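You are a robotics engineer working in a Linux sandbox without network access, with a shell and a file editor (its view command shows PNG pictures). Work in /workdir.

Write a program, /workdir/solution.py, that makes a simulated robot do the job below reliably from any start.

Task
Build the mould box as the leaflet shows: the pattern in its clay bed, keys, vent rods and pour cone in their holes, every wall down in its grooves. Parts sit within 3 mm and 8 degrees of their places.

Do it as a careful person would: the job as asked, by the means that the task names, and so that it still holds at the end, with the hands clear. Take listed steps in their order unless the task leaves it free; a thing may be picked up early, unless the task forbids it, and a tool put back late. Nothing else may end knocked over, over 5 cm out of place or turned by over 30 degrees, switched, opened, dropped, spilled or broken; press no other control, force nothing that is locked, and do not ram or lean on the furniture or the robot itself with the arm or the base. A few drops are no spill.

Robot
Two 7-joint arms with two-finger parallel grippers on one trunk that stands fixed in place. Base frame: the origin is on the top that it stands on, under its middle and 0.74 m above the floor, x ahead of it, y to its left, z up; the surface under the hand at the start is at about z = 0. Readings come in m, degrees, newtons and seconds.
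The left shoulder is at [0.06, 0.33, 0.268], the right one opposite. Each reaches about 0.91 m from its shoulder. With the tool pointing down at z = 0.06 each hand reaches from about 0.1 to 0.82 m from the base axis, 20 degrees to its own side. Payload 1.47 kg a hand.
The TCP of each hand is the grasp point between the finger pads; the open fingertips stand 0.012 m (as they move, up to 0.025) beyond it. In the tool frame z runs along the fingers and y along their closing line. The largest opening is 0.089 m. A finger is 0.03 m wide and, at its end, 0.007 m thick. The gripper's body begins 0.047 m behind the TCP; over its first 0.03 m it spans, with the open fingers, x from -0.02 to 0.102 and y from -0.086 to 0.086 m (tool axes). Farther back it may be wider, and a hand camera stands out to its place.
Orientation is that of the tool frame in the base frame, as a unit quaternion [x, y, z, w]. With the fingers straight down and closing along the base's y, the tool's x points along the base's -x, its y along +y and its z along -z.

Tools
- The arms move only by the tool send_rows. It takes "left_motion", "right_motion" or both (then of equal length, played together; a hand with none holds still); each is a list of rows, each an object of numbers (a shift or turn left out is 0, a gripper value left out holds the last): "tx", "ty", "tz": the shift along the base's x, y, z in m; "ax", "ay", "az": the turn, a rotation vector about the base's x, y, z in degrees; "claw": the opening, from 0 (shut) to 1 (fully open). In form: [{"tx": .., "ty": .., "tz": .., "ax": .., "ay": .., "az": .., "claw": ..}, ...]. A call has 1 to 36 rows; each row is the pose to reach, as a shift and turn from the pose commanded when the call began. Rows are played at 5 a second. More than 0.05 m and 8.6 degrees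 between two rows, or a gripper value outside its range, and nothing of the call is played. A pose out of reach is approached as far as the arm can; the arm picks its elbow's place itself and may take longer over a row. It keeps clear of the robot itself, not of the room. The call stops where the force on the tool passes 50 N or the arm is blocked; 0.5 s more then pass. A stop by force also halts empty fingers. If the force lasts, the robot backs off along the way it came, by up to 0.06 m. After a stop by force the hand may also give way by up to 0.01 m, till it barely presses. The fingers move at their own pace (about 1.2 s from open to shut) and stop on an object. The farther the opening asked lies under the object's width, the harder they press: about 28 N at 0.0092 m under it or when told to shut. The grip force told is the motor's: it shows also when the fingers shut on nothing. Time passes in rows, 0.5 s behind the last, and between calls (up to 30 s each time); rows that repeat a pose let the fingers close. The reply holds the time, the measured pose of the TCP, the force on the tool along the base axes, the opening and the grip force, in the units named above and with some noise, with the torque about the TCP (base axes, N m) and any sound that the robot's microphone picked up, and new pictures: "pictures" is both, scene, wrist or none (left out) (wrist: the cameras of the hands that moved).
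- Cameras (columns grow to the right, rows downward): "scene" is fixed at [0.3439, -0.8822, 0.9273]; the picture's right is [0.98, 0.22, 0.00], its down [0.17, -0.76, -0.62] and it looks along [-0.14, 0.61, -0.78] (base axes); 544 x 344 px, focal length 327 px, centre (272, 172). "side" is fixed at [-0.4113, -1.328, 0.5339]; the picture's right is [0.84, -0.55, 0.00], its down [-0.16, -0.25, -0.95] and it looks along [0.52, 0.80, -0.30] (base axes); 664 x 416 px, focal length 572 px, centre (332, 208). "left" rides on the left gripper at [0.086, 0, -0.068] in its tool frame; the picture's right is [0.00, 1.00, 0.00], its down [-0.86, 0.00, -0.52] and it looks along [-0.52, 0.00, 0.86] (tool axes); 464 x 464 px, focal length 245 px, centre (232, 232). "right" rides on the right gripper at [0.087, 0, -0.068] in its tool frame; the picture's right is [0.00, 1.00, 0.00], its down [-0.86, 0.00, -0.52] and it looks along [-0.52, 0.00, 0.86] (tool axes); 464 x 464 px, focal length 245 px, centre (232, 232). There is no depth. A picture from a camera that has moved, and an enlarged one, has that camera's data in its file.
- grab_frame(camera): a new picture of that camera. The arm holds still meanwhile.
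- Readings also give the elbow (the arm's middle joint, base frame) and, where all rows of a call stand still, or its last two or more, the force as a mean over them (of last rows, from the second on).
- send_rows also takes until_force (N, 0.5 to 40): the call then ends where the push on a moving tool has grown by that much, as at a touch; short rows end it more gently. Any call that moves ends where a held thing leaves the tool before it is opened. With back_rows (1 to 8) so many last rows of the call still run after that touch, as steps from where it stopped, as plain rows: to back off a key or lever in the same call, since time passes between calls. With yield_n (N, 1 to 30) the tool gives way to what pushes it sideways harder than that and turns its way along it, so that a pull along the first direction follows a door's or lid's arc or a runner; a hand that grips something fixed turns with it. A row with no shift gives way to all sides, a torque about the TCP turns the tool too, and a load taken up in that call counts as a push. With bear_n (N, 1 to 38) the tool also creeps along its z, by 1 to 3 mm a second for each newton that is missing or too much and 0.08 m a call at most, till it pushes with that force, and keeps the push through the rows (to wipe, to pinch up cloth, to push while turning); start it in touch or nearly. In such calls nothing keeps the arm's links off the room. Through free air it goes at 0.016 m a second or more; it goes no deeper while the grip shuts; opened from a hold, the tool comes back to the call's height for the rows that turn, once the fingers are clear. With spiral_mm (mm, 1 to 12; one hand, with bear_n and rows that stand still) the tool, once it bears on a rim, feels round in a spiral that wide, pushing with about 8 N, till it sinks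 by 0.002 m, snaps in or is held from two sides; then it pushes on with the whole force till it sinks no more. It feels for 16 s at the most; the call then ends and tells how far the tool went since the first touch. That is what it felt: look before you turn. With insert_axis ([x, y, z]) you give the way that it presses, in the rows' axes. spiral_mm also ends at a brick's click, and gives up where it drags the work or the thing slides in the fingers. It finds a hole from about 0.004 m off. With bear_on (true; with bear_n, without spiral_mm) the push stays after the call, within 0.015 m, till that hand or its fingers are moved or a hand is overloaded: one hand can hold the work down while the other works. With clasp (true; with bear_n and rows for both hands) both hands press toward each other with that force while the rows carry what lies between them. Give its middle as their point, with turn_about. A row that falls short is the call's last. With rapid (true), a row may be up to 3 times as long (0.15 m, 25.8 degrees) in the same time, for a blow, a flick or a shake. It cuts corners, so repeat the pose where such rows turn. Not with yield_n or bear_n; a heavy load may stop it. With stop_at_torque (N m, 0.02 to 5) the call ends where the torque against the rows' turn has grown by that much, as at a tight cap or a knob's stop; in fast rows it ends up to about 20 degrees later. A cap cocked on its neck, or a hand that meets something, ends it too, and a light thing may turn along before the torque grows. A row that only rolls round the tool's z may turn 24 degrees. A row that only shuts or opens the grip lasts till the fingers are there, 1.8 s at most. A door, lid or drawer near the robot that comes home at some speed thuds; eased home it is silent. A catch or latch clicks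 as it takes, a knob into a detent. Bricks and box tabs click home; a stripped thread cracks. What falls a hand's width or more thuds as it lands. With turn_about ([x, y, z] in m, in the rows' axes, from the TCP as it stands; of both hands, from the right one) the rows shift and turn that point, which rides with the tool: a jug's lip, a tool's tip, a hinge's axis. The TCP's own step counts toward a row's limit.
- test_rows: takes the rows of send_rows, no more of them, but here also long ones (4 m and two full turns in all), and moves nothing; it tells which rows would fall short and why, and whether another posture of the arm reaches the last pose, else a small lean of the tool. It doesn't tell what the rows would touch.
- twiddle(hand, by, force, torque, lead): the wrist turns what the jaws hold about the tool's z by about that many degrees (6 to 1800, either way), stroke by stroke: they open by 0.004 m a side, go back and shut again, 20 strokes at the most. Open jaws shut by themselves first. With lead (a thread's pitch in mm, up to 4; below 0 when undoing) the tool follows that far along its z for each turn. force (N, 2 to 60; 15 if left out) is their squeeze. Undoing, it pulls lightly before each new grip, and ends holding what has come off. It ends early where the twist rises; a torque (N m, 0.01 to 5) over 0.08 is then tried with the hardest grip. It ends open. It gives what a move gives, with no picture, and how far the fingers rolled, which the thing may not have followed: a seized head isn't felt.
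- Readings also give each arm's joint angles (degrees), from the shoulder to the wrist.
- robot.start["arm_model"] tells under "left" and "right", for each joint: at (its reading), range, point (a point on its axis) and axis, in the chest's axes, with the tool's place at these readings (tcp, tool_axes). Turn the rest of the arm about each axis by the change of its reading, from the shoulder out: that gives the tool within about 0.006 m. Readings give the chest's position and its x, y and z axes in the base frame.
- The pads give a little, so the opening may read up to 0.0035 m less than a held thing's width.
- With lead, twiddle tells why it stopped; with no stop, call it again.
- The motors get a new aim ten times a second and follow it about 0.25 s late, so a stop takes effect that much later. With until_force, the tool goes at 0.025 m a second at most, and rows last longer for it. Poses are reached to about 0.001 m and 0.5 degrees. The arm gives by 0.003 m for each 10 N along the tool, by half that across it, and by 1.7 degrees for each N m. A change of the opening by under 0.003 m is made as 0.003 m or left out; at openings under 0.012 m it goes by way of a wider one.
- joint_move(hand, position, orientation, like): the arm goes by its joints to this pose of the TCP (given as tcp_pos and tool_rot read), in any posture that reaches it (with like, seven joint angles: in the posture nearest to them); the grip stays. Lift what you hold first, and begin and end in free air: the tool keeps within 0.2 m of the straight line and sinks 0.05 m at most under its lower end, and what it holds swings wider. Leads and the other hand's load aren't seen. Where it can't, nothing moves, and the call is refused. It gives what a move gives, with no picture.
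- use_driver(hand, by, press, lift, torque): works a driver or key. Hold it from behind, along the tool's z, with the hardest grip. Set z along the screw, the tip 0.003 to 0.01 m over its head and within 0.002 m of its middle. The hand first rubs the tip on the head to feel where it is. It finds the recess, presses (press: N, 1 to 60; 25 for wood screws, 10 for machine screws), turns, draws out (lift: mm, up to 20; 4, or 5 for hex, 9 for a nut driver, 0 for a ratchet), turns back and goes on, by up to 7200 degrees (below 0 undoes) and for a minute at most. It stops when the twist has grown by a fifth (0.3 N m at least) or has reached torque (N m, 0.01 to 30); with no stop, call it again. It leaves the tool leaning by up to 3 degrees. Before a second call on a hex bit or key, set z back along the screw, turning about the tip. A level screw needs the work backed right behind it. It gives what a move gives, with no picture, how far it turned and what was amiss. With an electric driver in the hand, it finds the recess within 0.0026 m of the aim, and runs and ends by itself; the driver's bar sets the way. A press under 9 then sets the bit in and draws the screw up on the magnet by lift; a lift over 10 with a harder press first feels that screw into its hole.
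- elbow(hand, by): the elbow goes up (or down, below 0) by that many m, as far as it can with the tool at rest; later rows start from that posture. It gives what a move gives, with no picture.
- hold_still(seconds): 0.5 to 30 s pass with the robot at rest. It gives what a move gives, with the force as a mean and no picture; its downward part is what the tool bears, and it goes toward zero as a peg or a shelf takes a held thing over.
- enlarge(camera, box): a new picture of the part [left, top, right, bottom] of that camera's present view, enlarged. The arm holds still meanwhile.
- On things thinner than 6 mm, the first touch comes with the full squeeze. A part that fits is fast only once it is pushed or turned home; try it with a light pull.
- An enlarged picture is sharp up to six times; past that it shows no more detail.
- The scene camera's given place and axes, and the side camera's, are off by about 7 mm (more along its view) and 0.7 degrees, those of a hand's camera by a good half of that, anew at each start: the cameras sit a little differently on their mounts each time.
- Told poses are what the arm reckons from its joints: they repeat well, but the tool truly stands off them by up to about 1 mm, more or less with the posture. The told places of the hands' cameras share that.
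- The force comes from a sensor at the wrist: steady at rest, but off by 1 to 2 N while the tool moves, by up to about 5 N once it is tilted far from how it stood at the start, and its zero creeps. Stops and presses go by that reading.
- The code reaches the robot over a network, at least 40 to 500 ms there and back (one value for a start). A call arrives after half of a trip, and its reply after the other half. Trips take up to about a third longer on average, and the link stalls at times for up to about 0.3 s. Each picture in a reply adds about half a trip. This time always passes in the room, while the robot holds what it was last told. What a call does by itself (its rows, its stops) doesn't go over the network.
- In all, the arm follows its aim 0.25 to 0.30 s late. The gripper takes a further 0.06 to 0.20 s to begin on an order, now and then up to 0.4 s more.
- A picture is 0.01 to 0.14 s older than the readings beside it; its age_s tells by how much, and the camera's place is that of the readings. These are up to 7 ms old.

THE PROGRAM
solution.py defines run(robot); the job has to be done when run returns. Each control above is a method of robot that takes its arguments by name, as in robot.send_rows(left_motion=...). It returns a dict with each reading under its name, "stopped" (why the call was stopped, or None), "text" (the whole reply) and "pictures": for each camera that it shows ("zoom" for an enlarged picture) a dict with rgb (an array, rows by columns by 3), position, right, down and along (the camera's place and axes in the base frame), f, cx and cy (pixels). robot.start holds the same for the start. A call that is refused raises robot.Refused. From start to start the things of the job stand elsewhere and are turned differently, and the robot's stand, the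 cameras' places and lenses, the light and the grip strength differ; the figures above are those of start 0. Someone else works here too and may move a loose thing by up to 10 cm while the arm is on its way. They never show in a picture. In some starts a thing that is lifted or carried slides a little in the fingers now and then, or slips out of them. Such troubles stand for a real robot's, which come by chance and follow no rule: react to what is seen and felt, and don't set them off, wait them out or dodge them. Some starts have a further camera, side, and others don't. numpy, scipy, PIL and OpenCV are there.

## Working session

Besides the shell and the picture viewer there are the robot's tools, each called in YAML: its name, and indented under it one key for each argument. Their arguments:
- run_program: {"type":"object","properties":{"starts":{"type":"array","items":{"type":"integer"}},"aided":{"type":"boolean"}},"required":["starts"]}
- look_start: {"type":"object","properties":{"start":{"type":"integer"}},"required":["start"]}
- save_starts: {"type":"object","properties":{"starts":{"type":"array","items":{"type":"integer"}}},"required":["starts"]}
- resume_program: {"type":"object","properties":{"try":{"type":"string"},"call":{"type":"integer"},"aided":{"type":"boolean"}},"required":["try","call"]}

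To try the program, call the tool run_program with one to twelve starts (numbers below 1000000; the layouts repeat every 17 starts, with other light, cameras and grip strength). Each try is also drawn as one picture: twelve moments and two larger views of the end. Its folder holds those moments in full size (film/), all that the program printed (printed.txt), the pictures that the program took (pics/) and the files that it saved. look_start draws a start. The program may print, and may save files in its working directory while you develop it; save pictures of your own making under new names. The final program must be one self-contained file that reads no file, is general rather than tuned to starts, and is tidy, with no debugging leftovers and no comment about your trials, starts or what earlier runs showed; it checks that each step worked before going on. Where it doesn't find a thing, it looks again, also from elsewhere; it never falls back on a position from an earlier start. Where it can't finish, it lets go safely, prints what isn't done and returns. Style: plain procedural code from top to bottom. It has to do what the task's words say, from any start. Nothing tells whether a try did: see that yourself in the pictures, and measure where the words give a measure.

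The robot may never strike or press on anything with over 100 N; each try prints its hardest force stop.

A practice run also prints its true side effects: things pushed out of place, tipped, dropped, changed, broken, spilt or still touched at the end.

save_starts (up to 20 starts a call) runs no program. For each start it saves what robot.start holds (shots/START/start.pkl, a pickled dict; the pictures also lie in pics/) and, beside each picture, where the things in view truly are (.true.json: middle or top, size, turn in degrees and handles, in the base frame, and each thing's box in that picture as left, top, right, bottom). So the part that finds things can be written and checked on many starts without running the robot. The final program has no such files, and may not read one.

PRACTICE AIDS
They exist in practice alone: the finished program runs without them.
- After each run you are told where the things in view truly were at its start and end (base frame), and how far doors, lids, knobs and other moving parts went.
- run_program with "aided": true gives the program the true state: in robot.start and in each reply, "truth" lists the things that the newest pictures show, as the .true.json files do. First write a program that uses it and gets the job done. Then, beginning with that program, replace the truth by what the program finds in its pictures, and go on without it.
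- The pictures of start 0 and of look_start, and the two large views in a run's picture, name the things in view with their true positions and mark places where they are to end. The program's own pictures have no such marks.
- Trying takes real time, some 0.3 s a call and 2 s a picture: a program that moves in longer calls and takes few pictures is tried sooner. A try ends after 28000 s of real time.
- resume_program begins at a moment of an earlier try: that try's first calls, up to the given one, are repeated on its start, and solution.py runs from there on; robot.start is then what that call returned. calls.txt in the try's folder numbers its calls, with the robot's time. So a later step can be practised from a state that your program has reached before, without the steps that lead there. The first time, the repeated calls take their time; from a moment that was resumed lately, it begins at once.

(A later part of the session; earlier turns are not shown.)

```bash
cd /workdir && cat src/g_plan.py src/x_dev.py
```

```text
# ---------------------------------------------------------------- choosing grips

# Ways to hold a part: the tool's tilts from the part's z (degrees); the height of a point on the part's axis, how far
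# it lies from the fingertips and from the pads' middle line toward the part's top (mm); a cost.
# The costly ones are for parts that have fallen over.
GRIPS = {
    "pattern": [((90,), 49, 7, 0, 0), ((90,), 49, 2.5, 0, 3), ((45,), 45, 0, 6, 4)],
    "key": [((0,), 19, 5.5, 0, 0), ((20, 35), 19, 4, -9, 0), ((35,), 17, 0, 8, 4), ((45,), 17, 0, 6.7, 4),
            ((55,), 17, 0, 4.5, 4), ((90,), 17, 6, 0, 4), ((125, 135), 16.5, 0, 0, 4), ((180,), 16, 4, 0, 4)],
    "rod": [((0, 20, 35), 49, 20, 0, 0), ((0, 20, 35), 49, 11, 0, 1), ((35, 45, 55), 46, 0, 13.3, 4),
            ((90,), 30, 2, 0, 4)],
    "cone": [((0, 20, 35), 53, 20, 0, 0), ((0, 20, 35), 53, 8, 0, 1), ((25, 35, 45), 40, 0, 0, 4),
             ((80,), 48, 9, 0, 4), ((125, 135), 52, 0, 9, 4), ((180,), 45, 10, 0, 4)],
    "post": [((0, 20, 35), 77, 20, 0, 0), ((0, 20, 35), 77, 11, 0, 1), ((35, 45, 55), 62, 0, 0, 4),
             ((90,), 44, 9, 0, 4), ((90,), 44, -8, 0, 6)],
    "short wall": [((0, 20, 35), 61, 12, 0, 0)],
    "long wall": [((0, 20, 35), 61, 12, 0, 0)],
}
# Middle, radius and height of the foot and the pole of the mast between the arms.
MAST = [((0, 0), 0.046, 0.1), ((-0.03, 0), 0.03, 0.3)]
HOVER = 0.035
# A part that is laid on its side is treated as if it went in so deep: it may drop the last millimetres.
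LAID_FROM = 0.012
# Where the hands meet to pass on a wall, and how far off the wall's middle the second one takes it.
MEETING = np.array([0.36, 0.0, 0.22])
TAKEN_AT = 0.028


def surface_points(pieces):
    points = []
    for piece in pieces:
        axes = [np.linspace(low, high, int((high - low) / CELL) + 2) for low, high in zip(piece.min(0), piece.max(0))]
        lattice = np.stack(np.meshgrid(*axes), -1).reshape(-1, 3)
        planes = ConvexHull(piece).equations
        height = (lattice @ planes[:, :3].T + planes[:, 3]).max(1)
        points += [piece, lattice[(height < 1e-6) & (height > -0.7 * CELL)]]
    return np.vstack(points)


@functools.lru_cache(None)
def surface_of(kind):
    return surface_points(BOARD_SHAPE if kind == "board" else PARTS[kind]["shape"])


def fixture_points(heights):
    """Points on the fixtures of a height map, and on the robot's own bases and mast."""
    for centre, radius, height in [(SHOULDER[hand][:2], 0.064, 0.012) for hand in HANDS] + MAST:
        heights = np.maximum(heights, height * (np.linalg.norm(GRID - centre, axis=2) < radius))
    tops = (heights > 0) & (heights < ROOM_HEIGHT)
    points = [np.c_[GRID[tops], heights[tops]]]
    for level in np.arange(0.006, ROOM_HEIGHT, 0.012):
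        rim = (heights > level) & ~ndimage.binary_erosion(heights > level, border_value=1)
        points.append(np.c_[GRID[rim], np.full(rim.sum(), level)][::1 if level < 0.03 else 3])
    return np.vstack(points)


def seat_of(job, place):
    return job["board"] @ place["pose"]


def known_parts(job, but=None):
    """Kind and pose of each part that lies about or is built in, except the thing or place but."""
    return ([(thing["kind"], thing["pose"]) for thing in job["things"] if thing is not but]
            + [(place["kind"], seat_of(job, place)) for place in job["places"] if place["filled"] and place is not but])


def obstacles_for(job, thing):
    """Points on all that stands about besides this thing: those of the board, and the rest.

    What looks like a wooden holder right where the thing lies on the table is the thing itself.
    """
    rest, fixtures = [apply(pose, surface_of(kind)) for kind, pose in known_parts(job, thing)], job["fixtures"]
    if thing and lowest_point(thing["kind"], thing["pose"]) < 0.003:
        apart = KDTree(apply(thing["pose"], surface_of(thing["kind"]))[:, :2]).query(fixtures[:, :2])[0]
        fixtures = fixtures[(apart > 0.008) | (fixtures[:, 2] > 0.02)]
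    return apply(job["board"], surface_of("board")), np.vstack(rest + [fixtures])


def crowding(obstacles, pose, openings):
    """The cost of a hand's nearness to things; infinite where it would touch them or the table."""
    boxes = [piece for opening in openings for piece in hand_boxes(opening)]
    lowest = apply(pose, np.array(boxes))[..., 2].min(1)
    if lowest.min() < -0.002 or lowest[len(finger_boxes(0)):len(hand_boxes(0))].min() < 0.004:
        return np.inf
    board, rest = (clearance(points, pose, boxes) for points in obstacles)
    if min(board, rest) < 0.0005:
        return np.inf
    return 4 * (1 - rest / 0.012) ** 3 + (1 - board / 0.012) ** 3


def strain(job, hand, pose):
    """The cost of a pose for an arm; infinite where it can hardly be reached."""
    wrist = pose[:3, 3] - WRIST_BACK * pose[:3, 2]
    if wrist[2] < 0.145 or abs(pose[2, 1]) > 0.5:
        return np.inf
    _, bearing, _, turn, tilt = around_base(hand, pose)
    offset = (wrist - SHOULDER[hand]) @ pose[:3, :3]
    span = np.hypot(offset[2], np.hypot(*offset[:2]) - WRIST_ASIDE)
    apart = np.hypot(*(wrist - SHOULDER[other(hand)])[:2])
    if not 0.107 < span < 0.665 or apart < 0.17 or abs(turn) > 150 or abs(bearing) > 125:
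        return np.inf
    limits = [1.5 * ramp(span, 0.17, 0.11), ramp(span, 0.53, 0.665), ramp(apart, 0.25, 0.17), ramp(abs(turn), 95, 150),
              ramp(-SIDE[hand] * bearing, 45, 70)]
    shunned = sum((gap_between(pose, old)[1] < 20) + 0.4 * (pose[:3, 2] @ old[:3, 2] > 0.97)
                  for arm, old in job["shunned"] if arm == hand and np.hypot(*(pose - old)[:2, 3]) < 0.04)
    return 3 * np.square(limits).sum() + abs(turn) / 300 + abs(tilt) / 15 + 10 * abs(pose[2, 1]) + 4 * shunned


def is_upright(pose):
    return pose[2, 2] > 0.999


def is_plumb(pose):
    return abs(pose[2, 2]) > 0.999


def turned(pose, turns):
    return [pose @ pose_of(turn=(0, 0, turn)) for turn in turns]


def alike_poses(kind, pose):
    """The poses that such a part can't be told apart in."""
    if kind in ROUND and is_plumb(pose):
        return turned(pose, range(0, 360, 15))
    if kind in ROUND:
        pose = pose_along(kind, apply(pose, [0, 0, PARTS[kind]["bulk"]]), pose[:3, 2])
    poses = turned(pose, (0,) if kind == "post" else (0, 180))
    if kind not in HEADED and not is_upright(pose):
        axis = unit(np.array([1, kind == "post", 0], float))
        poses += [alike @ pose_of((0, 0, PARTS[kind]["length"]), 180 * axis) for alike in poses]
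    return poses


def grips_for(kind):
    """Ways in which the hand may hold a part: the tool's pose in the part's frame, the width held and a cost."""
    width, grips = PARTS[kind]["width"], []
    sides = (0, 90, 180, 270) if kind == "post" else (0,)
    alongs = (0, 26, -26) if kind in WALLS else (0,)
    for tilts, height, depth, offset, cost in GRIPS[kind]:
        for tilt, side, along in itertools.product(np.union1d(tilts, np.negative(tilts)), sides, alongs):
            pads = pose_of((-np.sign(tilt) * offset * MM, 0, depth * MM - fingertip(width)))
            grips.append(dict(pose=tool_pose((along * MM, 0, height * MM), side, tilt) @ pads, width=width,
                              cost=cost + abs(along) / 50))
    return grips


def long_axis(kind, pose):
    return pose[:3, 0 if kind in WALLS else 2]


def rough_grips(kind, pose, tilts=(0, 25, -25), offsets=(0, 11, 18, 25, 35, 45)):
    """Ways to get hold of a part from above just as it lies, at any turn and off the middle of the pads."""
    def contacts(local):
        between = local[np.abs(local[:, 0]) < 0.015]
        return np.array([between[side * between[:, 1] >= (side * between[:, 1]).max() - 0.0005].mean(0)
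                         for side in (-1, 1)]) if len(between) > 8 else np.full((2, 3), np.nan)

    points, grips = apply(pose, surface_of(kind)), []
    offsets = np.union1d(offsets, np.negative(offsets))
    for turn, tilt, offset, depth in itertools.product(range(0, 360, 15), tilts, offsets, (0.006, 0.003)):
        tool = tool_pose(apply(pose, [0, 0, PARTS[kind]["bulk"]]), heading(long_axis(kind, pose)) + turn, tilt)
        tool = tool @ pose_of((offset * MM, 0, 0))
        widest = contacts(apply(inverse(tool), points))
        width = widest[1, 1] - widest[0, 1]
        if not 0.5 * PARTS[kind]["width"] < width < 0.077:
            continue
        tool = tool @ pose_of((0, widest[:, 1].mean(), widest[:, 2].max() + depth - fingertip(width)))
        tool = shifted(tool, UP * max(0.0, 0.0005 - apply(tool, np.vstack(finger_boxes(width)))[:, 2].min()))
        local = apply(inverse(tool), points)
        on_pads = (local[:, 2] < fingertip(width) - 0.002) & (np.abs(local[:, 0]) < 0.01)
        across = np.diff(contacts(local[on_pads]), axis=0)[0]
        if across[1] > width - 0.001 and clearance(points, tool, hand_boxes(width + 0.006)) > 0.001:
            cost = abs(offset) / 15 + 12 * np.hypot(*across[::2]) / width + 100 * width - 400 * depth
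            grips.append(dict(pose=inverse(pose) @ tool, width=width, cost=cost))
    return grips


def open_seats(job, thing):
    """The open places as targets for a part. A post has to stand before its grooves can be seen."""
    kind = thing["kind"]
    return [dict(place=place, pose=pose, depth=place["depth"], cost=0.0) for place in job["places"]
            if place["kind"] == kind and not place["filled"] and (kind != "post" or is_upright(thing["pose"]))
            for pose in alike_poses(kind, seat_of(job, place))]


def standing_at(kind, spot):
    """The poses in which a part may be stood on a spot of the table."""
    return [] if kind == "pattern" else turned(pose_of((*spot, 0)), range(0, 360, 30))


def lying_at(kind, spot):
    """The poses in which a part may be laid on a spot of the table: along or across the way to an arm's base."""
    centre = (*spot, PARTS[kind]["width"] / 2)
    axes = [pose_of(turn=(0, 0, heading(spot - SHOULDER[hand][:2]) + side))[:3, 0]
            for hand, side in itertools.product(HANDS, range(0, 360, 90))]
    return [pose for axis in axes for pose in turned(pose_along(kind, centre, axis), (0, 180))]


def as_it_lies(kind, pose, point, headings):
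    """The poses of a part that keeps its slope, with its middle over a point and its lowest end at that height."""
    level = shifted(pose, -np.r_[middle(kind, pose)[:2], lowest_point(kind, pose)])
    return [pose_of(point, (0, 0, toward - heading(long_axis(kind, pose)))) @ level for toward in headings]


def on_table(poses, cost, depth=0.0, **more):
    return [dict(place=None, pose=pose, depth=depth, cost=cost, **more) for pose in poses]


def free_spots(job, thing, roughly=False):
    """Targets on the table where a part can be set down, to be gripped anew or by the other hand."""
    def clear(poses, gap):
        return [pose for pose in poses if nearest.query(apply(pose, surface_of(kind)[::5])[:, :2])[0].min() > gap]

    def effort(hand, spot):
        return min(strain(job, hand, tool_pose((*spot, 0.05), heading(spot - SHOULDER[hand][:2]))), 3)

    kind, nearest = thing["kind"], KDTree(np.vstack(obstacles_for(job, thing))[:, :2])
    spots = np.array(list(itertools.product(np.arange(0.14, 0.47, 0.04), np.arange(-0.48, 0.5, 0.04))))
    room = nearest.query(spots)[0]
    costs = [3 * ramp(free, 0.11, 0.04) + 3 * np.linalg.norm(spot - job["board"][:2, 3])
             + sum(effort(hand, spot) for hand in HANDS) for spot, free in zip(spots, room)]
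    targets = []
    for index in [index for index in np.argsort(costs) if room[index] > 0.04][:20]:
        if roughly:
            poses = as_it_lies(kind, thing["pose"], (*spots[index], 0), range(0, 360, 30))
            targets += on_table(clear(poses, 0.03), costs[index])
            continue
        targets += on_table(clear(standing_at(kind, spots[index]), 0.02), costs[index])
        if kind == "pattern" or not is_upright(thing["pose"]) and kind not in WALLS:
            targets += on_table(clear(lying_at(kind, spots[index]), 0.03), costs[index] + 12, LAID_FROM)
    return targets


def leads_on(job, thing, target):
    """Whether a part that is set down at a target can be taken on from there: to its place, its foot or its side."""
    if target["place"] or target.get("anyway"):
        return True
    kind, moved = thing["kind"], dict(thing, pose=target["pose"])
    alike = tuple(moved["pose"][:3, 2 if kind in ROUND else 0:].round(3).ravel())
    if alike not in job["foreseen"]:
        later = dict(job, things=[moved if another is thing else another for another in job["things"]])
        onward, spot = open_seats(later, moved), middle(kind, moved["pose"])[:2]
        if not is_plumb(moved["pose"]):
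            onward += on_table(standing_at(kind, spot), 0.0, anyway=True)
        elif not is_upright(moved["pose"]):
            onward += on_table(lying_at(kind, spot), 0.0, LAID_FROM, anyway=True)
        job["foreseen"][alike] = choose_plan(later, moved, grips_for(kind), onward) is not None
    return job["foreseen"][alike]


def lowest_tip(tool, width):
    return apply(tool, np.vstack(finger_boxes(width)))[:, 2].min()


def release_gap(target, tool, width):
    """How far above a target a part has to be let go so that the fingertips stay over the clay or the table."""
    return max(0.0, (CLAY_TOP + 0.001 if target["place"] else -0.001) - lowest_tip(tool, width))


def hover_over(kind, pick):
    """The pose over a pick from which the hand looks at the part and comes down."""
    top = np.vstack(placed_shape(kind, pick["pose"]))[:, 2].max()
    return shifted(pick["tool"], UP * (top + HOVER - lowest_tip(pick["tool"], pick["width"])))


def weigh_pick(kind, pick, obstacles):
    """Adds the cost of the room that the fingers have at a pick, and chooses how far they open."""
    cost, pick["opening"] = min((crowding(obstacles, pick["tool"], [opening]) + extra, opening) for opening, extra in
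                                zip(np.minimum(pick["width"] + np.array([0.012, 0.006]), FULL_OPENING), (0, 1.5)))
    pick.update(cost=pick["cost"] + cost, over=hover_over(kind, pick))


def weigh_put(put, obstacles):
    """Adds the cost of the room that the fingers have at a target."""
    gap, opening = release_gap(put, put["tool"], put["width"]), put["width"] + 0.006
    release, over = shifted(put["tool"], UP * gap), shifted(put["tool"], UP * (put["depth"] + HOVER))
    cost = np.inf if gap > 0.45 * put["depth"] else crowding(obstacles, release, [put["width"], opening])
    put.update(cost=put["cost"] + cost + 100 * gap, opening=opening, over=over)


def can_reach(job, hand, end):
    """Asks the robot whether the hand can come down on a pick or put, unless it has just been asked the like."""
    for arm, tool, answer in job["asked"]:
        if arm == hand and is_near(tool, end["tool"], *((0.003, 2) if answer else (0.03, 17))):
            return answer
    park(job, other(hand))
    way = route_to(job, hand, end["over"]) + straight(end["over"], shifted(end["tool"], -0.01 * UP), 0.02)
    job["asked"].append((hand, end["tool"], in_reach(job, hand, way, end["opening"])))
    return job["asked"][-1][2]


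def cheapest_first(ends):
    return sorted((end for end in ends if end["cost"] < np.inf), key=lambda end: end["cost"])


def ends_for(job, hand, grip, ends):
    """Picks or puts: these ends of a way, each with the tool's pose for that grip and the arm's strain there."""
    return cheapest_first(dict(end, tool=end["pose"] @ grip["pose"], width=grip["width"],
                               cost=end["cost"] + strain(job, hand, end["pose"] @ grip["pose"])) for end in ends)


def choose_plan(job, thing, grips, targets):
    """The cheapest way to take a part to one of these targets, or None. Only the cheapest so far is looked into."""
    def least_cost(way):
        return way["cost"] + sum(ends[0]["cost"] for ends in (way["picks"], way["puts"]) if ends)

    kind, obstacles, enough = thing["kind"], obstacles_for(job, thing), len(job["asked"]) + 80
    sources = [dict(pose=pose, cost=0.0) for pose in alike_poses(kind, thing["pose"])]
    ways = [dict(hand=hand, grip=grip, cost=grip["cost"] + 0.4 * (hand != job["working"]),
                 picks=ends_for(job, hand, grip, sources), puts=None) for hand in HANDS for grip in grips]
    while len(job["asked"]) < enough:
        ways = [way for way in ways if way["picks"] and way["puts"] != []]
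        if not ways:
            break
        way = min(ways, key=least_cost)
        hand, pick, put = way["hand"], way["picks"][0], way["puts"] and way["puts"][0]
        if "over" not in pick:
            weigh_pick(kind, pick, obstacles)
        elif put is None:
            way["puts"] = ends_for(job, hand, way["grip"], targets)
        elif "over" not in put:
            weigh_put(put, obstacles)
        elif not can_reach(job, hand, pick):
            pick["cost"] = np.inf
        elif not (leads_on(job, thing, put) and can_reach(job, hand, put)):
            put["cost"] = np.inf
        else:
            return dict(hand=hand, thing=thing, pick=pick, put=put, cost=way["cost"] + pick["cost"] + put["cost"])
        way.update(picks=cheapest_first(way["picks"]), puts=way["puts"] and cheapest_first(way["puts"]))
    return None


def choose_put(job, targets):
    """The cheapest of these targets that the part in the hand can be taken to, or None."""
    load, job["asked"] = job["load"], []
    hand, obstacles = load["hand"], obstacles_for(job, None)
    puts = ends_for(job, hand, dict(pose=inverse(load["held"]), width=load["width"]), targets)[:60]
    for put in puts:
        weigh_put(put, obstacles)
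    return next((put for put in cheapest_first(puts) if can_reach(job, hand, put)), None)


def plan_for(job, thing):
    """A way to take a part to its place; else to a free spot, or to the other hand, to be gripped anew; or None.

    A wall that lies flat is taken by its edges, and the other hand takes it from there by its faces.
    """
    kind, job["asked"], job["foreseen"] = thing["kind"], [], {}
    pose = thing["pose"] = alike_poses(kind, thing["pose"])[0]
    plan = choose_plan(job, thing, grips_for(kind), open_seats(job, thing))
    if plan is None:
        plan = choose_plan(job, thing, grips_for(kind), free_spots(job, thing))
    if plan is None and kind in WALLS and abs(pose[2, 1]) > 0.995:
        meetings = on_table(as_it_lies(kind, pose, MEETING, (0, 180)), 0.0, anyway=True, meeting=True)
        plan = choose_plan(job, thing, rough_grips(kind, pose, (0,), (11, 25)), meetings)
    if plan is None:
        grips, spots = rough_grips(kind, pose), free_spots(job, thing, roughly=True)
        elsewhere = [dict(spot, anyway=True) for spot in spots if gap_between(spot["pose"], pose)[0] > 0.08]
        plan = choose_plan(job, thing, grips, spots) or choose_plan(job, thing, grips, elsewhere)
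    return plan


import pickle, time, traceback
_LOG = []
_J = {'n': 0, 't': 0, 'events': []}
_ABORT, _CALLS = 2, 800
class _Abort(BaseException): pass
_OUT = open('dev.txt', 'w')
_NAME = {'small bottle pattern': 'pattern', 'mould key': 'key', 'vent rod': 'rod', 'pour cone': 'cone', 'corner post': 'post', 'short box wall': 'short wall', 'long box wall': 'long wall'}
def _p(*a): _OUT.write(' '.join(str(x) for x in a) + '\n'); _OUT.flush()
def _pack(s):
    if 'packed' not in s:
        d = {k: v for k, v in s.items() if k not in ('maps', 'rgb', 'free', 'counts')}
        d['jpg'] = cv2.imencode('.jpg', s['rgb'].astype(np.uint8), [cv2.IMWRITE_JPEG_QUALITY, 96, cv2.IMWRITE_JPEG_SAMPLING_FACTOR, cv2.IMWRITE_JPEG_SAMPLING_FACTOR_444])[1]
        d['freep'] = np.packbits(s['free']); s['packed'] = d
    return dict(s['packed'], pose=s['pose'])
def _d(a, b, frame=None):
    R = np.eye(3) if frame is None else frame[:3, :3]
    o = b[:3, 3] if frame is None else frame[:3, 3]
    m = a @ inverse(b)
    return f"{((apply(m, o) - o) @ R / MM).round(1).tolist()} {(turn_of(m) @ R).round(1).tolist()}"
def _true(kind, pose):
    ts = [t for t in _J.get('truth') or [] if _NAME.get(t['name']) == kind]
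    if not ts: return ''
    c = middle(kind, pose); t = min(ts, key=lambda t: np.linalg.norm(t['centre'] - c))
    return f"true-est {((t['centre'] - c) / MM).round(1).tolist()} tilt {t['tilt']}"
class _Spy:
    def __init__(s, robot): s.r = robot; s.Refused = robot.Refused; s.start = robot.start; _J['truth'] = robot.start.get('truth')
    def __getattr__(s, name):
        def call(**kw):
            _J['n'] += 1
            r = getattr(s.r, name)(**kw)
            if r.get('truth') and r.get('pictures'): _J['truth'] = r['truth']
            if 't' in r: _J['t'] = r['t']
            if name == 'send_rows':
                _J['text'] = r['text']
                snd = [l for l in r['text'].split('\n') if any(w in l for w in ('sound', 'thud', 'heard', 'click'))]
                if snd or (r.get('stopped') and 'as was asked' not in r['stopped']):
                    h = 'left' if 'left_motion' in kw else 'right'
                    _p('   !!', _J['n'], r['stopped'], snd, r[h + '_tcp_pos'])
            return r
        return call
def DEV(tag, **kw):
    if tag == 'begin': _J['job'] = kw['job']; return
    job = _J['job']; head = f"[{_J['n']} t{_J['t']:.0f}] {tag}"
    k = kw.get('kind')
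    def thing(t): return f"{t['kind']} {middle(t['kind'], t['pose']).round(3).tolist()} axis {t['pose'][:3, 2].round(2).tolist()} {_true(t['kind'], t['pose'])}"
    if tag == 'survey':
        _p(head, len(job['things']), 'filled', sum(p['filled'] for p in job['places']), 'cpu', round(time.process_time()))
        for t in job['things']:
            if not is_as_supplied(t): _p('   odd', thing(t))
        kw = dict(fixtures=job['fixtures'].astype(np.float16))
    elif tag == 'study': _p(head, k, [thing(t) for t in kw['found']]); _J['events'].append('study ' + k)
    elif tag == 'plan':
        p = kw['plan']; _p(head, k, p['hand'], 'cost %.1f' % p['cost'], around_base(p['hand'], p['pick']['tool']).round(2).tolist(), '->', around_base(p['hand'], p['put']['tool']).round(2).tolist(), '' if p['put']['place'] else 'RELAY', 'w %.0f+%.0f' % (p['pick']['width'] / MM, (p['pick']['opening'] - p['pick']['width']) / MM), 'cpu', round(time.process_time()))
        kw = dict(kind=k, hand=p['hand'], pick=dict(p['pick']), put=dict(p['put'], place=None))
    elif tag == 'check': _p(head, _d(kw['pose'], kw['before']), 'q %.2f' % kw['score'], _true(k, kw['pose']))
    elif tag == 'gripped': _p(head, opening_of(job, kw['hand']), job['now'][kw['hand'] + '_gripper_force'], _d(kw['change'], np.eye(4)))
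    elif tag == 'board': _p(head, _d(kw['pose'], kw['before']), 'q %.2f' % kw['score'])
    elif tag == 'held': _p(head, _d(kw['pose'], kw['before'], kw['pivot']), 'q %.2f' % kw['score'], _true(k, kw['pose']))
    elif tag in ('put', 'spiral'):
        _p(head, k, 'short %.1f' % ((measured(job, kw['hand'])[2, 3] - kw['home'][2, 3] - kw['gap']) / MM), _d(measured(job, kw['hand']), kw['home']), job['now'][kw['hand'] + '_ft_force'], _J['text'].split('\n')[0][:230] if tag == 'spiral' else '')
        if tag == 'spiral': _J['events'].append('spiral ' + k)
    elif tag == 'inspect':
        if kw['shots'] or abs(kw['pose'][2, 3] - kw['before'][2, 3]) > .002 or kw['score'] < .7: _p(head, k, _d(kw['pose'], kw['before']), 'q %.2f' % kw['score'], _true(k, kw['pose']))
    else: _p(head, {a: (np.round(b, 4).tolist() if isinstance(b, (float, np.ndarray)) and np.size(b) < 9 else b) for a, b in kw.items() if isinstance(b, (str, int, float, bool)) or (isinstance(b, np.ndarray) and b.size < 9)})
    if tag in ('down', 'again', 'doubt', 'proud', 'trouble', 'nudge', 'handed'): _J['events'].append(tag)
    if _J['events'].count('trouble') > _ABORT or _J['n'] > _CALLS: raise _Abort()
    if 'shots' in kw: kw['shots'] = [_pack(s) for s in kw['shots']]
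    _LOG.append(dict(kw, tag=tag, n=_J['n'], truth=_J['truth'], now=dict(job['now']), state=dict(board=job['board'], things=[dict(t) for t in job['things']], places=[dict(p) for p in job['places']])))
_run0 = run
def run(robot):
    try: _run0(_Spy(robot))
    except _Abort: print('ABORTED (dev)')
    except Exception: _p(traceback.format_exc()); raise
    finally:
        print('calls', _J['n'], 't', round(_J['t']), 'cpu', round(time.process_time()), dict(collections.Counter(_J['events'])))
        pickle.dump(_LOG, open('log.pkl', 'wb'))
```

```bash
cd /workdir && sed -n 1,330p src/h_job.py
```

```text
# ---------------------------------------------------------------- looking the table over

# Bearings and radii round an arm's base from which its hand surveys the table.
STATIONS = [(102, 0.34), (68, 0.37), (30, 0.37), (-10, 0.37), (-42, 0.37), (-68, 0.37), (-35, 0.55), (5, 0.53)]
# So many setbacks in a row, and a step is given up.
PATIENCE = 8


def begin(robot):
    """All that the program knows about the robot and the work."""
    job = dict(
        robot=robot, now={}, working=None, load=None,
        mount={hand: np.eye(4) for hand in HANDS}, cast={hand: np.zeros(2) for hand in HANDS}, calibrated=set(),
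        surveys=0, board=None, things=[], fixtures=np.zeros((0, 3)),
        shunned=[], asked=[], foreseen={}, setbacks=collections.Counter())
    note(job, robot.start)
    job["aim"] = {hand: measured(job, hand) for hand in HANDS}
    job["bracket"] = {hand: inverse(told_pose(robot.grab_frame(camera=hand)["pictures"][hand])) @ job["aim"][hand]
                      for hand in HANDS}
    job["places"] = [dict(kind=kind, pose=pose_of(np.array(foot) * MM, turn), depth=depth * MM, filled=False)
                     for kind, foot, turn, depth in PLACES]
    return job


def open_count(job, kind):
    return sum(place["kind"] == kind and not place["filled"] for place in job["places"])


def pieces_of(parts):
    return [piece for kind, pose in parts for piece in placed_shape(kind, pose)]


def go_to_look(job, hand, poses):
    """Takes the open hand to the first of these poses that is free and in reach; returns whether there was one."""
    park(job, other(hand))
    for pose in poses:
        if (clearance(job["fixtures"], pose, hand_boxes(FULL_OPENING)) > 0.01
                and in_reach(job, hand, route_to(job, hand, pose), FULL_OPENING)):
            travel(job, hand, pose, FULL_OPENING)
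            return True
    return False


def look_from_stations(job, hand):
    """Shots of the whole table from high up; each survey takes them from other places."""
    turn, outward = (-90, -50, -120)[job["surveys"] % 3], (0, 0.04, -0.05)[job["surveys"] % 3]
    return [look(job, hand) for bearing, radius in STATIONS
            if go_to_look(job, hand, [station(hand, bearing, radius + outward, turn=turn), station(hand, bearing)])]


def look_around(job, hand, point, size=None, back=0.05):
    """Close shots of a point, each with the wrist turned differently; with a size, enlarged ones as well.

    The hand stands back from the point by so much, which makes the camera look at it more from the side.
    """
    offset, side, shots = point - SHOULDER[hand], SIDE[hand], []
    radius, bearing = np.clip(np.hypot(*offset[:2]), 0.25, 0.58), max(side * heading(offset), -58)
    for turn in (-110, 0, 110):
        poses = [station(hand, bearing, radius, height, turn, 0) for height in (0.2, 0.28)]
        if go_to_look(job, hand, [shifted(pose, by * pose[:3, 0]) for pose in poses for by in (back, -0.04)]):
            shots.append(look(job, hand))
            if size:
                shots.append(look_closer(job, shots[-1], point + size * np.vstack([np.eye(3), -np.eye(3)])))
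    return shots


def nearer_hand(point):
    return min(HANDS, key=lambda hand: abs(np.hypot(*(point - SHOULDER[hand])[:2]) - 0.35))


def board_features(job, shot, hidden=()):
    """What shows where the board is: its clay, its plate and its posts, as far as other parts leave them free."""
    parts = known_parts(job)
    usable = shot["free"] & ~covered(shot, pieces_of(parts + list(hidden)), 1.0)
    clay = [apply(job["board"], piece) for piece in BOARD_SHAPE[1:]]
    features = [(shot, usable, clay_edges, "green"),
                (shot, usable & ~covered(shot, clay, 1.0), outline_of(BOARD_SHAPE[:1]), "dark")]
    usable = shot["free"] & ~covered(shot, pieces_of([part for part in parts if part[0] in WALLS] + list(hidden)), 1.0)
    for place in job["places"]:
        if place["kind"] == "post" and place["filled"]:
            upper = apply(place["pose"], box((-12.9, 12.9), (-12.9, 12.9), (14, 88)))
            features.append((shot, usable, outline_of([upper]), "orange"))
    return features


def locate_board(job, shots):
    """Finds the board from the green of its clay, or again where it was."""
    guesses, fits = board_guesses(shots), []
    if job["board"] is not None:
        guesses = [job["board"]] + [guess for guess in guesses if guess[:3, 0] @ job["board"][:3, 0] > 0]
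    for guess in guesses:
        features = [feature for shot in best_views(shots, guess[:3, 3], 3, 0.08)
                    for feature in board_features(dict(job, board=guess), shot)]
        fits.append(fit_pose(features, guess, guess, level_spread(0.01, 5), 0.008))
    known = fits[0] if job["board"] is not None else None
    pose, score = max(fits, key=lambda fit: fit[1] + 0.1 * (fit is known), default=(None, 0))
    DEV('locate', scores=np.array([fit[1] for fit in fits]).round(2))  #dev
    if score < 0.35:
        raise Trouble("the board is not to be seen")
    job["board"] = pose


def check_board(job, shots, hidden=(), near=None):
    """Corrects the board's pose from close shots; with near, only from what lies around that point."""
    def around(outline):
        def part(shot, pose):
            points, normals = outline(shot, pose)
            keep = np.linalg.norm((apply(pose, points) - near)[:, :2], axis=1) < 0.125
            return points[keep], normals[keep]

        return outline if near is None else part

    features = [(shot, usable, around(outline), colour) for view in shots
                for shot, usable, outline, colour in board_features(job, view, hidden)]
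    pose, score = fit_pose(features, job["board"], job["board"], level_spread(0.001, 0.4), 0.003)
    DEV('board', shots=shots, before=job["board"], pose=pose, score=score, hidden=hidden, near=near)  #dev
    if score < 0.4:
        raise Trouble("the board is not where it was")
    job["board"] = pose


def with_grooves(shots, pose, trust=0.0):
    """A standing post's pose, turned so that its grooves lie where the shots show notches in its top.

    The pose as given is kept unless the notches are clearer by more than trust.
    """
    def tone(shot, side, points):
        return np.log(sample(shot["rgb"], project(shot, apply(side, [(x * MM, y * MM, 0.088) for x, y in points]))) + 8)

    def notch(shot, side):
        face = np.median(tone(shot, side, [(0, 0), (3, 0), (9, 8), (9, -8), (3, 5), (3, -5)]), axis=0)
        return np.linalg.norm(tone(shot, side, itertools.product((8, 9.5, 11), (-1.8, 0, 1.8))) - face, axis=1).mean()

    sides, shots = turned(pose, (0, 90, 180, 270)), best_views(shots, apply(pose, [0, 0, 0.088]), 3, 0.013) or shots
    notches = [np.median([notch(shot, side) for shot in shots]) for side in sides]
    DEV('notches', values=np.round(notches, 2).astype(float))  #dev
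    return sides[(np.minimum(notches, np.roll(notches, -1)) + (trust, 0, 0, 0)).argmax()]


def seen_in(job, shots, place):
    """The pose of the part that the shots show in a place; None if there is none. What is unclear is as believed."""
    kind, seat, believed = place["kind"], seat_of(job, place), place["filled"]
    others = pieces_of(part for part in known_parts(job, place) if kind not in WALLS or part[0] != "post")
    shots = [dict(shot, free=shot["free"] & ~covered(shot, others, 1.0)) for shot in shots]
    outline = higher_than(CLAY_TOP + (-0.001 if kind == "pattern" else 0.004), part_outline(kind))
    if sum(sample(shot["free"], project(shot, apply(seat, outline(shot, seat)[0]))).mean() for shot in shots) < 0.3:
        DEV('unseen', kind=kind)  #dev
        return seat if believed else None
    coloured = overlap(shots, kind, shifted(seat, UP * 0.5 * place["depth"] * (kind == "post")))
    if not believed and coloured < 0.08:
        return None
    features = [(shot, shot["free"], outline, PARTS[kind]["colour"]) for shot in shots]
    lifts = np.arange(0, place["depth"] + 0.002, 0.004)
    pose, score = fit_height(features, seat, pose_of(middle(kind, seat)), lifts, margin=0.3 if believed else 0.1)
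    DEV('inspect', shots=shots if len(shots) == 1 else [], kind=kind, before=seat, pose=pose, score=score, coloured=coloured)  #dev
    if score < (0.5 if believed else 0.6):
        return seat if believed and (score > 0.35 or coloured > 0.3) else None
    return with_grooves(shots, pose, 0.3 * believed) if kind == "post" and open_count(job, "short wall") == 2 else pose


def sits_right(job, place, pose, slack=0.003):
    seat = seat_of(job, place)
    return pose is not None and pose[2, 3] - seat[2, 3] < slack and is_near(pose, seat, 2 * slack, 6)


def inspect(job, shots, places):
    """Sees whether these places hold their parts. A part that stands proud of its place counts as a loose one."""
    for place in places:
        pose = seen_in(job, shots, place)
        place["filled"] = sits_right(job, place, pose, 0.005 if place["filled"] else 0.003)
        if pose is not None and not place["filled"]:
            plumb = min(turned(seat_of(job, place), (0, 90, 180, 270)), key=lambda side: gap_between(side, pose)[1])
            plumb[:3, 3] = pose[:3, 3]
            job["things"].append(dict(kind=place["kind"], pose=plumb, studied=True))
            DEV('proud', kind=place["kind"])  #dev


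def take_stock(job, shots, allowed):
    """Adds the parts that are not accounted for to the loose things, as far as the shots show them in allowed space."""
    searches = [(kind, find_coloured) for kind in PARTS if kind not in WALLS]
    searches += [(kind, find) for find in (find_standing, find_fallen) for kind in WALLS[::-1]]
    before = len(job["things"])
    for kind, find in searches:
        missing = open_count(job, kind) - sum(thing["kind"] == kind for thing in job["things"])
        if missing <= 0:
            continue
        known = [part for part in known_parts(job) if PARTS[part[0]]["colour"] == PARTS[kind]["colour"]]
        fresh = [dict(shot, counts=~covered(shot, pieces_of(known), 0.01 * shot["f"])) for shot in shots]
        taken = [footprint(*part) for part in known if find is find_standing and is_upright(part[1])]
        for pose in find(fresh, kind, missing, allowed & ~np.any(taken, axis=0)):
            seated = [place for place in job["places"] if place["kind"] == kind and not place["filled"]
                      and sits_right(job, place, with_grooves(shots, pose) if kind == "post"
                                     else nearest_alike(kind, pose, seat_of(job, place)))]
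            if seated:
                seated[0]["filled"] = True
            else:
                job["things"].append(dict(kind=kind, pose=pose, studied=False))
    return job["things"][before:]


def survey(job):
    """Looks the whole table over: the board, what is built in, what lies about, and what is in the way."""
    for hand in sorted(HANDS, key=lambda hand: -SIDE[hand] * measured(job, hand)[1, 3]):
        park(job, hand)
    job["things"] = []
    job["surveys"] += 1
    far = {hand: look_from_stations(job, hand) for hand in HANDS}
    if not all(far.values()):
        raise Trouble("a hand can't look at the table")
    for hand in set(HANDS) - job["calibrated"]:
        job["cast"][hand][:] = table_cast(far[hand])
    locate_board(job, far["left"] + far["right"])
    close = []
    for hand in HANDS[::-1]:
        own = look_around(job, hand, job["board"][:3, 3], back=0.05 if hand in job["calibrated"] else -0.04)
        if hand not in job["calibrated"]:
            score = calibrate(job, hand, far[hand], own) if len(own) > 1 else 0.0
            DEV('calibrated', hand=hand, score=score, views=len(own), mount=np.r_[job["mount"][hand][:3, 3] / MM, turn_of(job["mount"][hand])].round(1))  #dev
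            if score < 0.6:
                raise Trouble("the board does not look as expected")
            job["calibrated"].add(hand)
        close += own
    shots = far["left"] + far["right"] + close
    DEV('stations', shots=shots, board=job["board"])  #dev
    check_board(job, close)
    inspect(job, close, job["places"])
    job["heights"] = find_fixtures(shots, job["board"])
    job["fixtures"] = fixture_points(job["heights"])
    take_stock(job, shots, job["heights"] < 0.03)
    DEV('survey')  #dev


def study(job, thing):
    """Looks at a part from close by and from several sides, and notes what is truly there."""
    point, length = middle(thing["kind"], thing["pose"]), np.ptp(surface_of(thing["kind"]), axis=0).max()
    job["things"] = [another for another in job["things"] if another is not thing]
    shots = look_around(job, nearer_hand(point), point, length / 2 + 0.03)
    near = np.linalg.norm(GRID - point[:2], axis=2) < length / 2 + 0.12
    found = take_stock(job, shots, near & (job["heights"] < 0.03)) if shots else []
    DEV('study', shots=shots, kind=thing["kind"], before=thing["pose"], found=found)  #dev
    if not found:
        raise Trouble(f"the {thing['kind']} is not where it was")
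    for new in found:
        new["studied"] = np.linalg.norm(middle(new["kind"], new["pose"]) - point) < 0.03


# ---------------------------------------------------------------- picking a part up

def check_thing(job, hand, thing):
    """Looks at a part from where the hand is and corrects its pose; returns whether it is as expected."""
    kind = thing["kind"]
    shot = look_closer(job, look(job, hand), np.vstack(placed_shape(kind, thing["pose"])))
    turning = 0 if kind in ROUND and is_plumb(thing["pose"]) else 10
    along = long_axis(kind, thing["pose"]) * (1, 1, 0)
    slides = (0, -0.005, 0.005, -0.01, 0.01) if np.linalg.norm(along) > 0.5 else (0,)
    fits = [fit_part([shot], kind, shifted(thing["pose"], along * slide), level_spread(0.006, turning), 0.006)
            for slide in slides]
    pose, score = max(fits, key=lambda fit: fit[1] - 2 * gap_between(fit[0], thing["pose"])[0])
    DEV('check', shots=[shot], kind=kind, before=thing["pose"], pose=pose, score=score)  #dev
    if score < (0.4 if thing["studied"] else 0.62):
        return False
    thing["pose"] = with_grooves([shot], pose) if kind == "post" and is_upright(pose) else pose
    return True


def nearest_alike(kind, pose, like):
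    """Of the poses that a part can't be told apart in, the one nearest to like."""
    if kind in ROUND and is_plumb(pose):
        return shifted(like, pose[:3, 3] - like[:3, 3])
    return min(alike_poses(kind, pose), key=lambda alike: gap_between(alike, like)[1])


def is_as_supplied(thing):
    """Whether a part stands as it was laid out, rather than as it has fallen."""
    kind, pose = thing["kind"], thing["pose"]
    height, slope = PARTS[kind]["rests"][0]
    return (abs(apply(pose, [0, 0, PARTS[kind]["bulk"]])[2] - height * MM) < 0.001
            and abs(pose[2, 2] - np.cos(np.radians(slope))) < 0.001)


def next_plan(job, kind):
    """A plan for a part of this kind; those nearest to the board go first."""
    for thing in [thing for thing in job["things"] if thing["kind"] == kind]:
        if not is_as_supplied(thing) and not thing["studied"]:
            study(job, thing)
    things, centre = [thing for thing in job["things"] if thing["kind"] == kind], job["board"][:2, 3]
    for thing in sorted(things, key=lambda thing: np.linalg.norm(middle(kind, thing["pose"])[:2] - centre)):
        plan = plan_for(job, thing)
        if plan:
            return plan
    raise Trouble(f"there is no way to grip the {kind}" if things else f"the {kind} is not to be seen")


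def approach(job, kind):
    """Brings a hand over a part of this kind, sees it there, and returns the plan for it."""
    for _ in range(10):
        plan = next_plan(job, kind)
        hand, thing, pick = plan["hand"], plan["thing"], plan["pick"]
        DEV('plan', kind=kind, plan=plan)  #dev
        travel(job, hand, hover_over(kind, pick), pick["opening"])
        if check_thing(job, hand, thing):
            pose = nearest_alike(kind, thing["pose"], pick["pose"])
            if is_near(pose, pick["pose"], 0.003, 5):
                pick.update(pose=pose, tool=pose @ inverse(pick["pose"]) @ pick["tool"])
                if in_reach(job, hand, straight(job["aim"][hand], shifted(pick["tool"], -0.004 * UP), 0.02)):
                    return plan
                job["shunned"].append((hand, pick["tool"]))
        elif thing["studied"]:
            raise Trouble(f"the {kind} is not where it was")
        else:
            study(job, thing)
    raise Trouble(f"the {kind} does not keep still")


def least_opening(kind, width):
    """The fingers read more than this as long as they hold a part that was gripped at that width."""
    return min(width, PARTS[kind]["width"]) - 0.0035


def is_holding(job):
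    load = job["load"]
    return load is not None and opening_of(job, load["hand"]) > least_opening(load["kind"], load["width"])


def take_hold(job, hand, kind, pick):
    """Brings the fingers round a part by feel and shuts them. For a thin one they go down to what it lies on."""
    thin = pick["width"] < 0.01 and lowest_tip(pick["tool"], pick["width"]) < lowest_point(kind, pick["pose"]) + 0.003
    met = feel(job, hand, shifted(pick["tool"], -0.005 * UP), 3, 0.001) if thin else feel(job, hand, pick["tool"], 5)
```

```bash
cd /workdir && sed -n 331,620p src/h_job.py
```

```text
    DEV('reached', thin=thin, met=met, height=height_over(job, hand, pick["tool"]))  #dev
    if met and height_over(job, hand, pick["tool"]) > 0.004:
        job["shunned"].append((hand, pick["tool"]))
        raise Trouble(f"the fingers met something beside the {kind}")
    set_opening(job, hand, 0.0)
    off, width = inverse(measured(job, hand)) @ pick["tool"], opening_of(job, hand)
    DEV('gripped', hand=hand, change=off)  #dev
    if not least_opening(kind, pick["width"]) < width < pick["width"] + 0.003:
        set_opening(job, hand, pick["opening"])
        job["shunned"].append((hand, pick["tool"]))
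        raise Trouble(f"the fingers missed the {kind}")
    held = pose_of(off[:3, 3] * (1, 0, 1), turn_of(off) * (0, 1, 0)) @ inverse(pick["tool"]) @ pick["pose"]
    job["load"] = dict(hand=hand, kind=kind, held=held, width=width, origin=[])


def pick_up(job, plan):
    hand, kind, pick = plan["hand"], plan["thing"]["kind"], plan["pick"]
    move(job, hand, shifted(hover_over(kind, pick), UP * (0.008 - HOVER)))
    take_hold(job, hand, kind, pick)
    job["load"]["origin"] = [dict(place=None, pose=pick["pose"], depth=0.025, cost=-10.0)]
    job["things"] = [thing for thing in job["things"] if thing is not plan["thing"]]
    rise(job, hand, *((0.08, 0.02) if kind in WALLS else (0.03, 0.01)))


# ---------------------------------------------------------------- putting a part in its place

# Shifts along and across a wall (mm) and turns (degrees) that are tried when it meets the top of a post.
NUDGES = [(0, 0, 0), (0, 1.2, 0), (0, -1.2, 0), (0, 0, 0.8), (0, 0, -0.8),
          (1.5, 0, 0), (-1.5, 0, 0), (0, 2.4, 0), (0, -2.4, 0)]
# Parts that swing between the pads at a light push.
SWINGING = ("pattern",) + WALLS


def load_as_thing(job):
    return dict(kind=job["load"]["kind"], pose=measured(job, job["load"]["hand"]) @ job["load"]["held"])


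def fit_load(shot, kind, pose, pivot):
    """The pose of a held part that may have slid down or swung about the pivot between the pads; how well it fits."""
    faces = [UP] * (kind in WALLS) + [shot["tool"][:3, 0]] * (kind not in ROUND)
    features = [(shot, all_of(shot), outline, PARTS[kind]["colour"])
                for outline in [outline_of(PARTS[kind]["shape"])] + [face_of(kind, direction) for direction in faces]]
    swings = range(-16, 17, 4) if kind in SWINGING or not is_plumb(pose) else (0,)
    return fit_height(features, pose, pivot, -np.arange(0, 0.03, 0.004), swings)


def check_load(job):
    """Looks at the part in the hand, which may have slid or swung, and corrects its pose there; returns the shot."""
    load = job["load"]
    if not is_holding(job):
        raise Trouble(f"the {load['kind']} slipped out of the fingers")
    kind, shot = load["kind"], look(job, load["hand"])
    tool, pose = shot["tool"], shot["tool"] @ load["held"]
    close = look_closer(job, shot, np.vstack(pieces_of([(kind, pose), (kind, shifted(pose, -0.02 * UP))])))
    pivot = pose_of(apply(tool, [0, 0, 0.015]), (0, 0, heading(tool[:3, 1]) + 90))
    found, score = fit_load(close, kind, pose, pivot)
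    DEV('held', shots=[close], kind=kind, before=pose, pose=found, score=score, pivot=pivot)  #dev
    if score > 0.4:
        load["held"] = inverse(tool) @ found
    return shot


def carry_over(job, target):
    """Carries the held part over a target and looks at both; returns the tool's pose that puts it there."""
    load = job["load"]
    hand, kind = load["hand"], load["kind"]
    travel(job, hand, shifted(target["pose"] @ inverse(load["held"]), UP * (target["depth"] + HOVER)))
    shot = check_load(job)
    if target["place"]:
        seat = inverse(job["board"]) @ target["pose"]
        check_board(job, [shot], [(kind, shot["tool"] @ load["held"])], middle(kind, target["pose"]))
        target["pose"] = job["board"] @ seat
    home = target["pose"] @ inverse(load["held"])
    move(job, hand, shifted(home, UP * (target["depth"] + 0.01)))
    return home


def let_go(job, play=0.006):
    hand, job["load"] = job["load"]["hand"], None
    set_opening(job, hand, opening_of(job, hand) + play)
    rise(job, hand, 0.06, 0.02)


def put_down(job, target):
    """Sets the held part on the table, or back where it came from."""
    hand, kind, home = job["load"]["hand"], job["load"]["kind"], carry_over(job, target)
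    feel(job, hand, shifted(home, -0.015 * UP), 4, 0.002)
    DEV('down', kind=kind, short=height_over(job, hand, home))  #dev
    let_go(job, 0.01)
    job["things"].append(dict(kind=kind, pose=target["pose"], studied=False))


def enter_bed(job, hand, target, home):
    """Dips the pattern's base into the bed, clear of the bed's end, and then brings it up against that end."""
    along = target["pose"][:3, 2]
    for clear in (0.0025, 0.005, 0.0):
        move(job, hand, shifted(home, UP * (target["depth"] + 0.004) + along * clear))
        if not feel(job, hand, shifted(home, UP * 0.0135 + along * clear), 2, 0.001):
            met = feel(job, hand, shifted(home, UP * 0.0135 - along * 0.005), 2, 0.0005)
            DEV('bed', clear=clear, met=met, along=float((measured(job, hand) - home)[:3, 3] @ along))  #dev
            return shifted(home, (measured(job, hand) - home)[:3, 3] * (1, 1, 0)) if met else None
    return None


def level_wall(job, hand, target, home):
    """Presses a wall's foot on the tops of its posts, beside the grooves; returns how high the hand then stands.

    This sets a wall level that has swung in the fingers by less than the camera can tell.
    """
    beside = shifted(home, 0.0075 * unit((job["board"] - target["pose"])[:3, 3] * (1, 1, 0)) + UP * target["depth"])
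    move(job, hand, shifted(beside, 0.01 * UP))
    met = feel(job, hand, shifted(beside, -0.022 * UP), 18, 0.001)
    height = height_over(job, hand, beside) if met else 0.0
    DEV('level', met=met, height=height, force=np.array(job["now"][hand + "_ft_force"]))  #dev
    move(job, hand, shifted(beside, UP * (height + 0.004)))
    return height


def enter_grooves(job, hand, target, home):
    """Dips a wall's ends into their grooves with a light touch, a little aside each time that one meets a post."""
    home = shifted(home, UP * level_wall(job, hand, target, home))
    for along, across, turn in NUDGES:
        tool = target["pose"] @ pose_of((along * MM, across * MM, 0), (0, 0, turn)) @ inverse(target["pose"]) @ home
        move(job, hand, shifted(tool, UP * (target["depth"] + 0.004)))
        if not feel(job, hand, shifted(tool, UP * (target["depth"] - 0.006)), 2, 0.001):
            return tool
        DEV('nudge', short=height_over(job, hand, home))  #dev
    return None


def lower_in(job, target):
    """Lowers the held part into its place by feel; returns how far it stays short of where it can be let go."""
    hand, kind, home = job["load"]["hand"], job["load"]["kind"], carry_over(job, target)
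    if kind in SWINGING:
        home = (enter_grooves if kind in WALLS else enter_bed)(job, hand, target, home)
    if home is None:
        return np.inf
    gap = release_gap(target, home, job["load"]["width"])
    met = feel(job, hand, shifted(home, UP * (gap or -0.006)), *((2.5, 0.001) if kind == "pattern" else (8,)))
    DEV('put', hand=hand, kind=kind, home=home, gap=gap)  #dev
    if kind == "pattern" and met and height_over(job, hand, home) > 0.003:
        return np.inf
    if kind not in SWINGING and height_over(job, hand, home) > gap + 0.002:
        send(job, hand, [job["aim"][hand]] * 10, bear_n=12, spiral_mm=3, insert_axis=[0, 0, -1])
        DEV('spiral', hand=hand, kind=kind, home=home, gap=gap)  #dev
    return height_over(job, hand, home) - gap


def put_in(job, target):
    """Puts the held part in its place, lets go and sees that it sits right."""
    hand, kind, place = job["load"]["hand"], job["load"]["kind"], target["place"]
    for _ in range(3):
        short = lower_in(job, target)
        if short < min(place["depth"] - 0.008, 0.012):
            break
        DEV('again')  #dev
    else:
        job["shunned"].append((hand, target["tool"]))
        raise Trouble(f"the {kind} does not go in")
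    let_go(job)
    place["filled"] = short < 0.002
    if not (place["filled"] and sits_right(job, place, seen_in(job, [look(job, hand)], place))):
        job["setbacks"][kind] += 0.5
        inspect(job, look_around(job, hand, middle(kind, target["pose"])), [place])
        DEV('doubt', filled=place["filled"])  #dev
        if sum(thing["kind"] == kind for thing in job["things"]) < open_count(job, kind):
            raise Trouble(f"the {kind} is not in its place")
    if place["filled"]:
        job["setbacks"][kind] = 0


def hand_over(job, meeting):
    """Passes a wall that is held by its edges to the other hand, and returns the target to take it to.

    Each hand leans by 45 degrees toward its own side, so that they stand at right angles to each other.
    """
    giver, kind = job["load"]["hand"], job["load"]["kind"]
    taker = other(giver)
    aside = {hand: tool_pose(MEETING + (0, 0.2 * SIDE[hand], 0.04), 0) for hand in HANDS}
    travel(job, giver, meeting["tool"])
    check_load(job)
    move(job, giver, pose_of(MEETING, (-45 * SIDE[giver], 0, 0)) @ shifted(meeting["tool"], -MEETING))
    wall = max(alike_poses(kind, load_as_thing(job)["pose"]), key=lambda pose: pose[0, 0] + pose[2, 2])
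    along = -np.sign((inverse(wall) @ measured(job, giver))[0, 3]) * TAKEN_AT
    pick = dict(pose=wall, width=0.006, opening=0.026, tool=wall @ tool_pose((along, 0, 0.049 + fingertip(0.006)), 0))
    go_over(job, taker, aside[taker], pick["opening"])
    move(job, taker, pick["tool"] @ pose_of((0, 0, -0.06)))
    move(job, taker, pick["tool"] @ pose_of((0, 0, -0.03)))
    take_hold(job, taker, kind, pick)
    set_opening(job, giver, FULL_OPENING)
    move(job, giver, job["aim"][giver] @ pose_of((0, 0, -0.06)), step=0.02)
    move(job, giver, shifted(meeting["tool"], (aside[giver] - meeting["tool"])[:3, 3]))
    move(job, taker, aside[taker])
    park(job, giver)
    thing = load_as_thing(job)
    target = choose_put(job, open_seats(job, thing)) or choose_put(job, free_spots(job, thing))
    DEV('handed', found=target is not None)  #dev
    if target is None:
        raise Trouble(f"there is nowhere to take the {kind}")
    return target


# ---------------------------------------------------------------- the job

def transfer(job, kind):
    """Takes one part of this kind to its place, or to where it can be gripped better."""
    plan = approach(job, kind)
    pick_up(job, plan)
    target = hand_over(job, plan["put"]) if plan["put"].get("meeting") else plan["put"]
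    if target["place"]:
        put_in(job, target)
    else:
        job["setbacks"][kind] += 0.5
        put_down(job, target)
        job["shunned"].append((job["working"], target["tool"]))


def troubles_of(robot):
    """What ends a step: a check that fails, a call that is refused, or a picture that no outline can be fitted to."""
    return Trouble, robot.Refused, ValueError, IndexError, cv2.error


def clear_hands(job):
    """After a step has failed: puts what is still held back or on a free spot, else down below; lifts the hands."""
    troubles = troubles_of(job["robot"])
    if is_holding(job):
        with contextlib.suppress(*troubles):
            thing = load_as_thing(job)
            spots = free_spots(job, thing) + free_spots(job, thing, roughly=True)
            target = choose_put(job, job["load"]["origin"] + spots)
            if target:
                put_down(job, target)
    if is_holding(job):
        hand = job["load"]["hand"]
        with contextlib.suppress(*troubles):
            feel(job, hand, shifted(job["aim"][hand], -job["aim"][hand][2, 3] * UP), 5)
        with contextlib.suppress(*troubles):
            let_go(job)
    job["load"] = None
    for hand in HANDS:
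        with contextlib.suppress(*troubles):
            rise(job, hand, max(0.0, 0.2 - measured(job, hand)[2, 3]), 0.025)


def next_kind(job):
    """The first kind in the leaflet's order that is still wanted, or None. Walls need all the posts.

    A kind that keeps failing waits for the others, which may be in its way.
    """
    wanted = [kind for kind in PARTS if open_count(job, kind) and job["setbacks"][kind] < PATIENCE
              and not (kind in WALLS and open_count(job, "post"))]
    return min(wanted, key=lambda kind: (kind in WALLS, job["setbacks"][kind] >= PATIENCE / 2), default=None)


def check_work(job):
    """Looks the box over from several sides; returns whether nothing more can be done."""
    centre = job["board"][:3, 3]
    shots = look_around(job, job["working"], centre)
    check_board(job, shots)
    inspect(job, shots, job["places"])
    DEV('final', shots=shots)  #dev
    if next_kind(job):
        raise Trouble(f"a {next_kind(job)} does not sit right")


def run(robot):
    job = begin(robot)
    DEV('begin', job=job)  #dev
    step = "survey"
    while step and job["setbacks"][step] < PATIENCE and job["setbacks"]["all"] < 3 * PATIENCE:
        try:
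            if step == "survey":
                survey(job)
            elif step == "check":
                check_work(job)
            else:
                transfer(job, step)
            step = None if step == "check" else next_kind(job) or "check"
        except troubles_of(robot) as trouble:
            print(f"{step}: {trouble}; looking again")
            DEV('trouble', text=f"{step}: {trouble}" + ('' if isinstance(trouble, Trouble) else traceback.format_exc()))  #dev
            job["setbacks"].update((step, "all"))
            clear_hands(job)
            step = "survey"
    for hand in HANDS:
        with contextlib.suppress(*troubles_of(robot)):
            park(job, hand)
    left = [f"{open_count(job, kind)} x {kind}" for kind in PARTS if open_count(job, kind)]
    print("Not in place: " + ", ".join(left) if left else "The mould box is built.")
```

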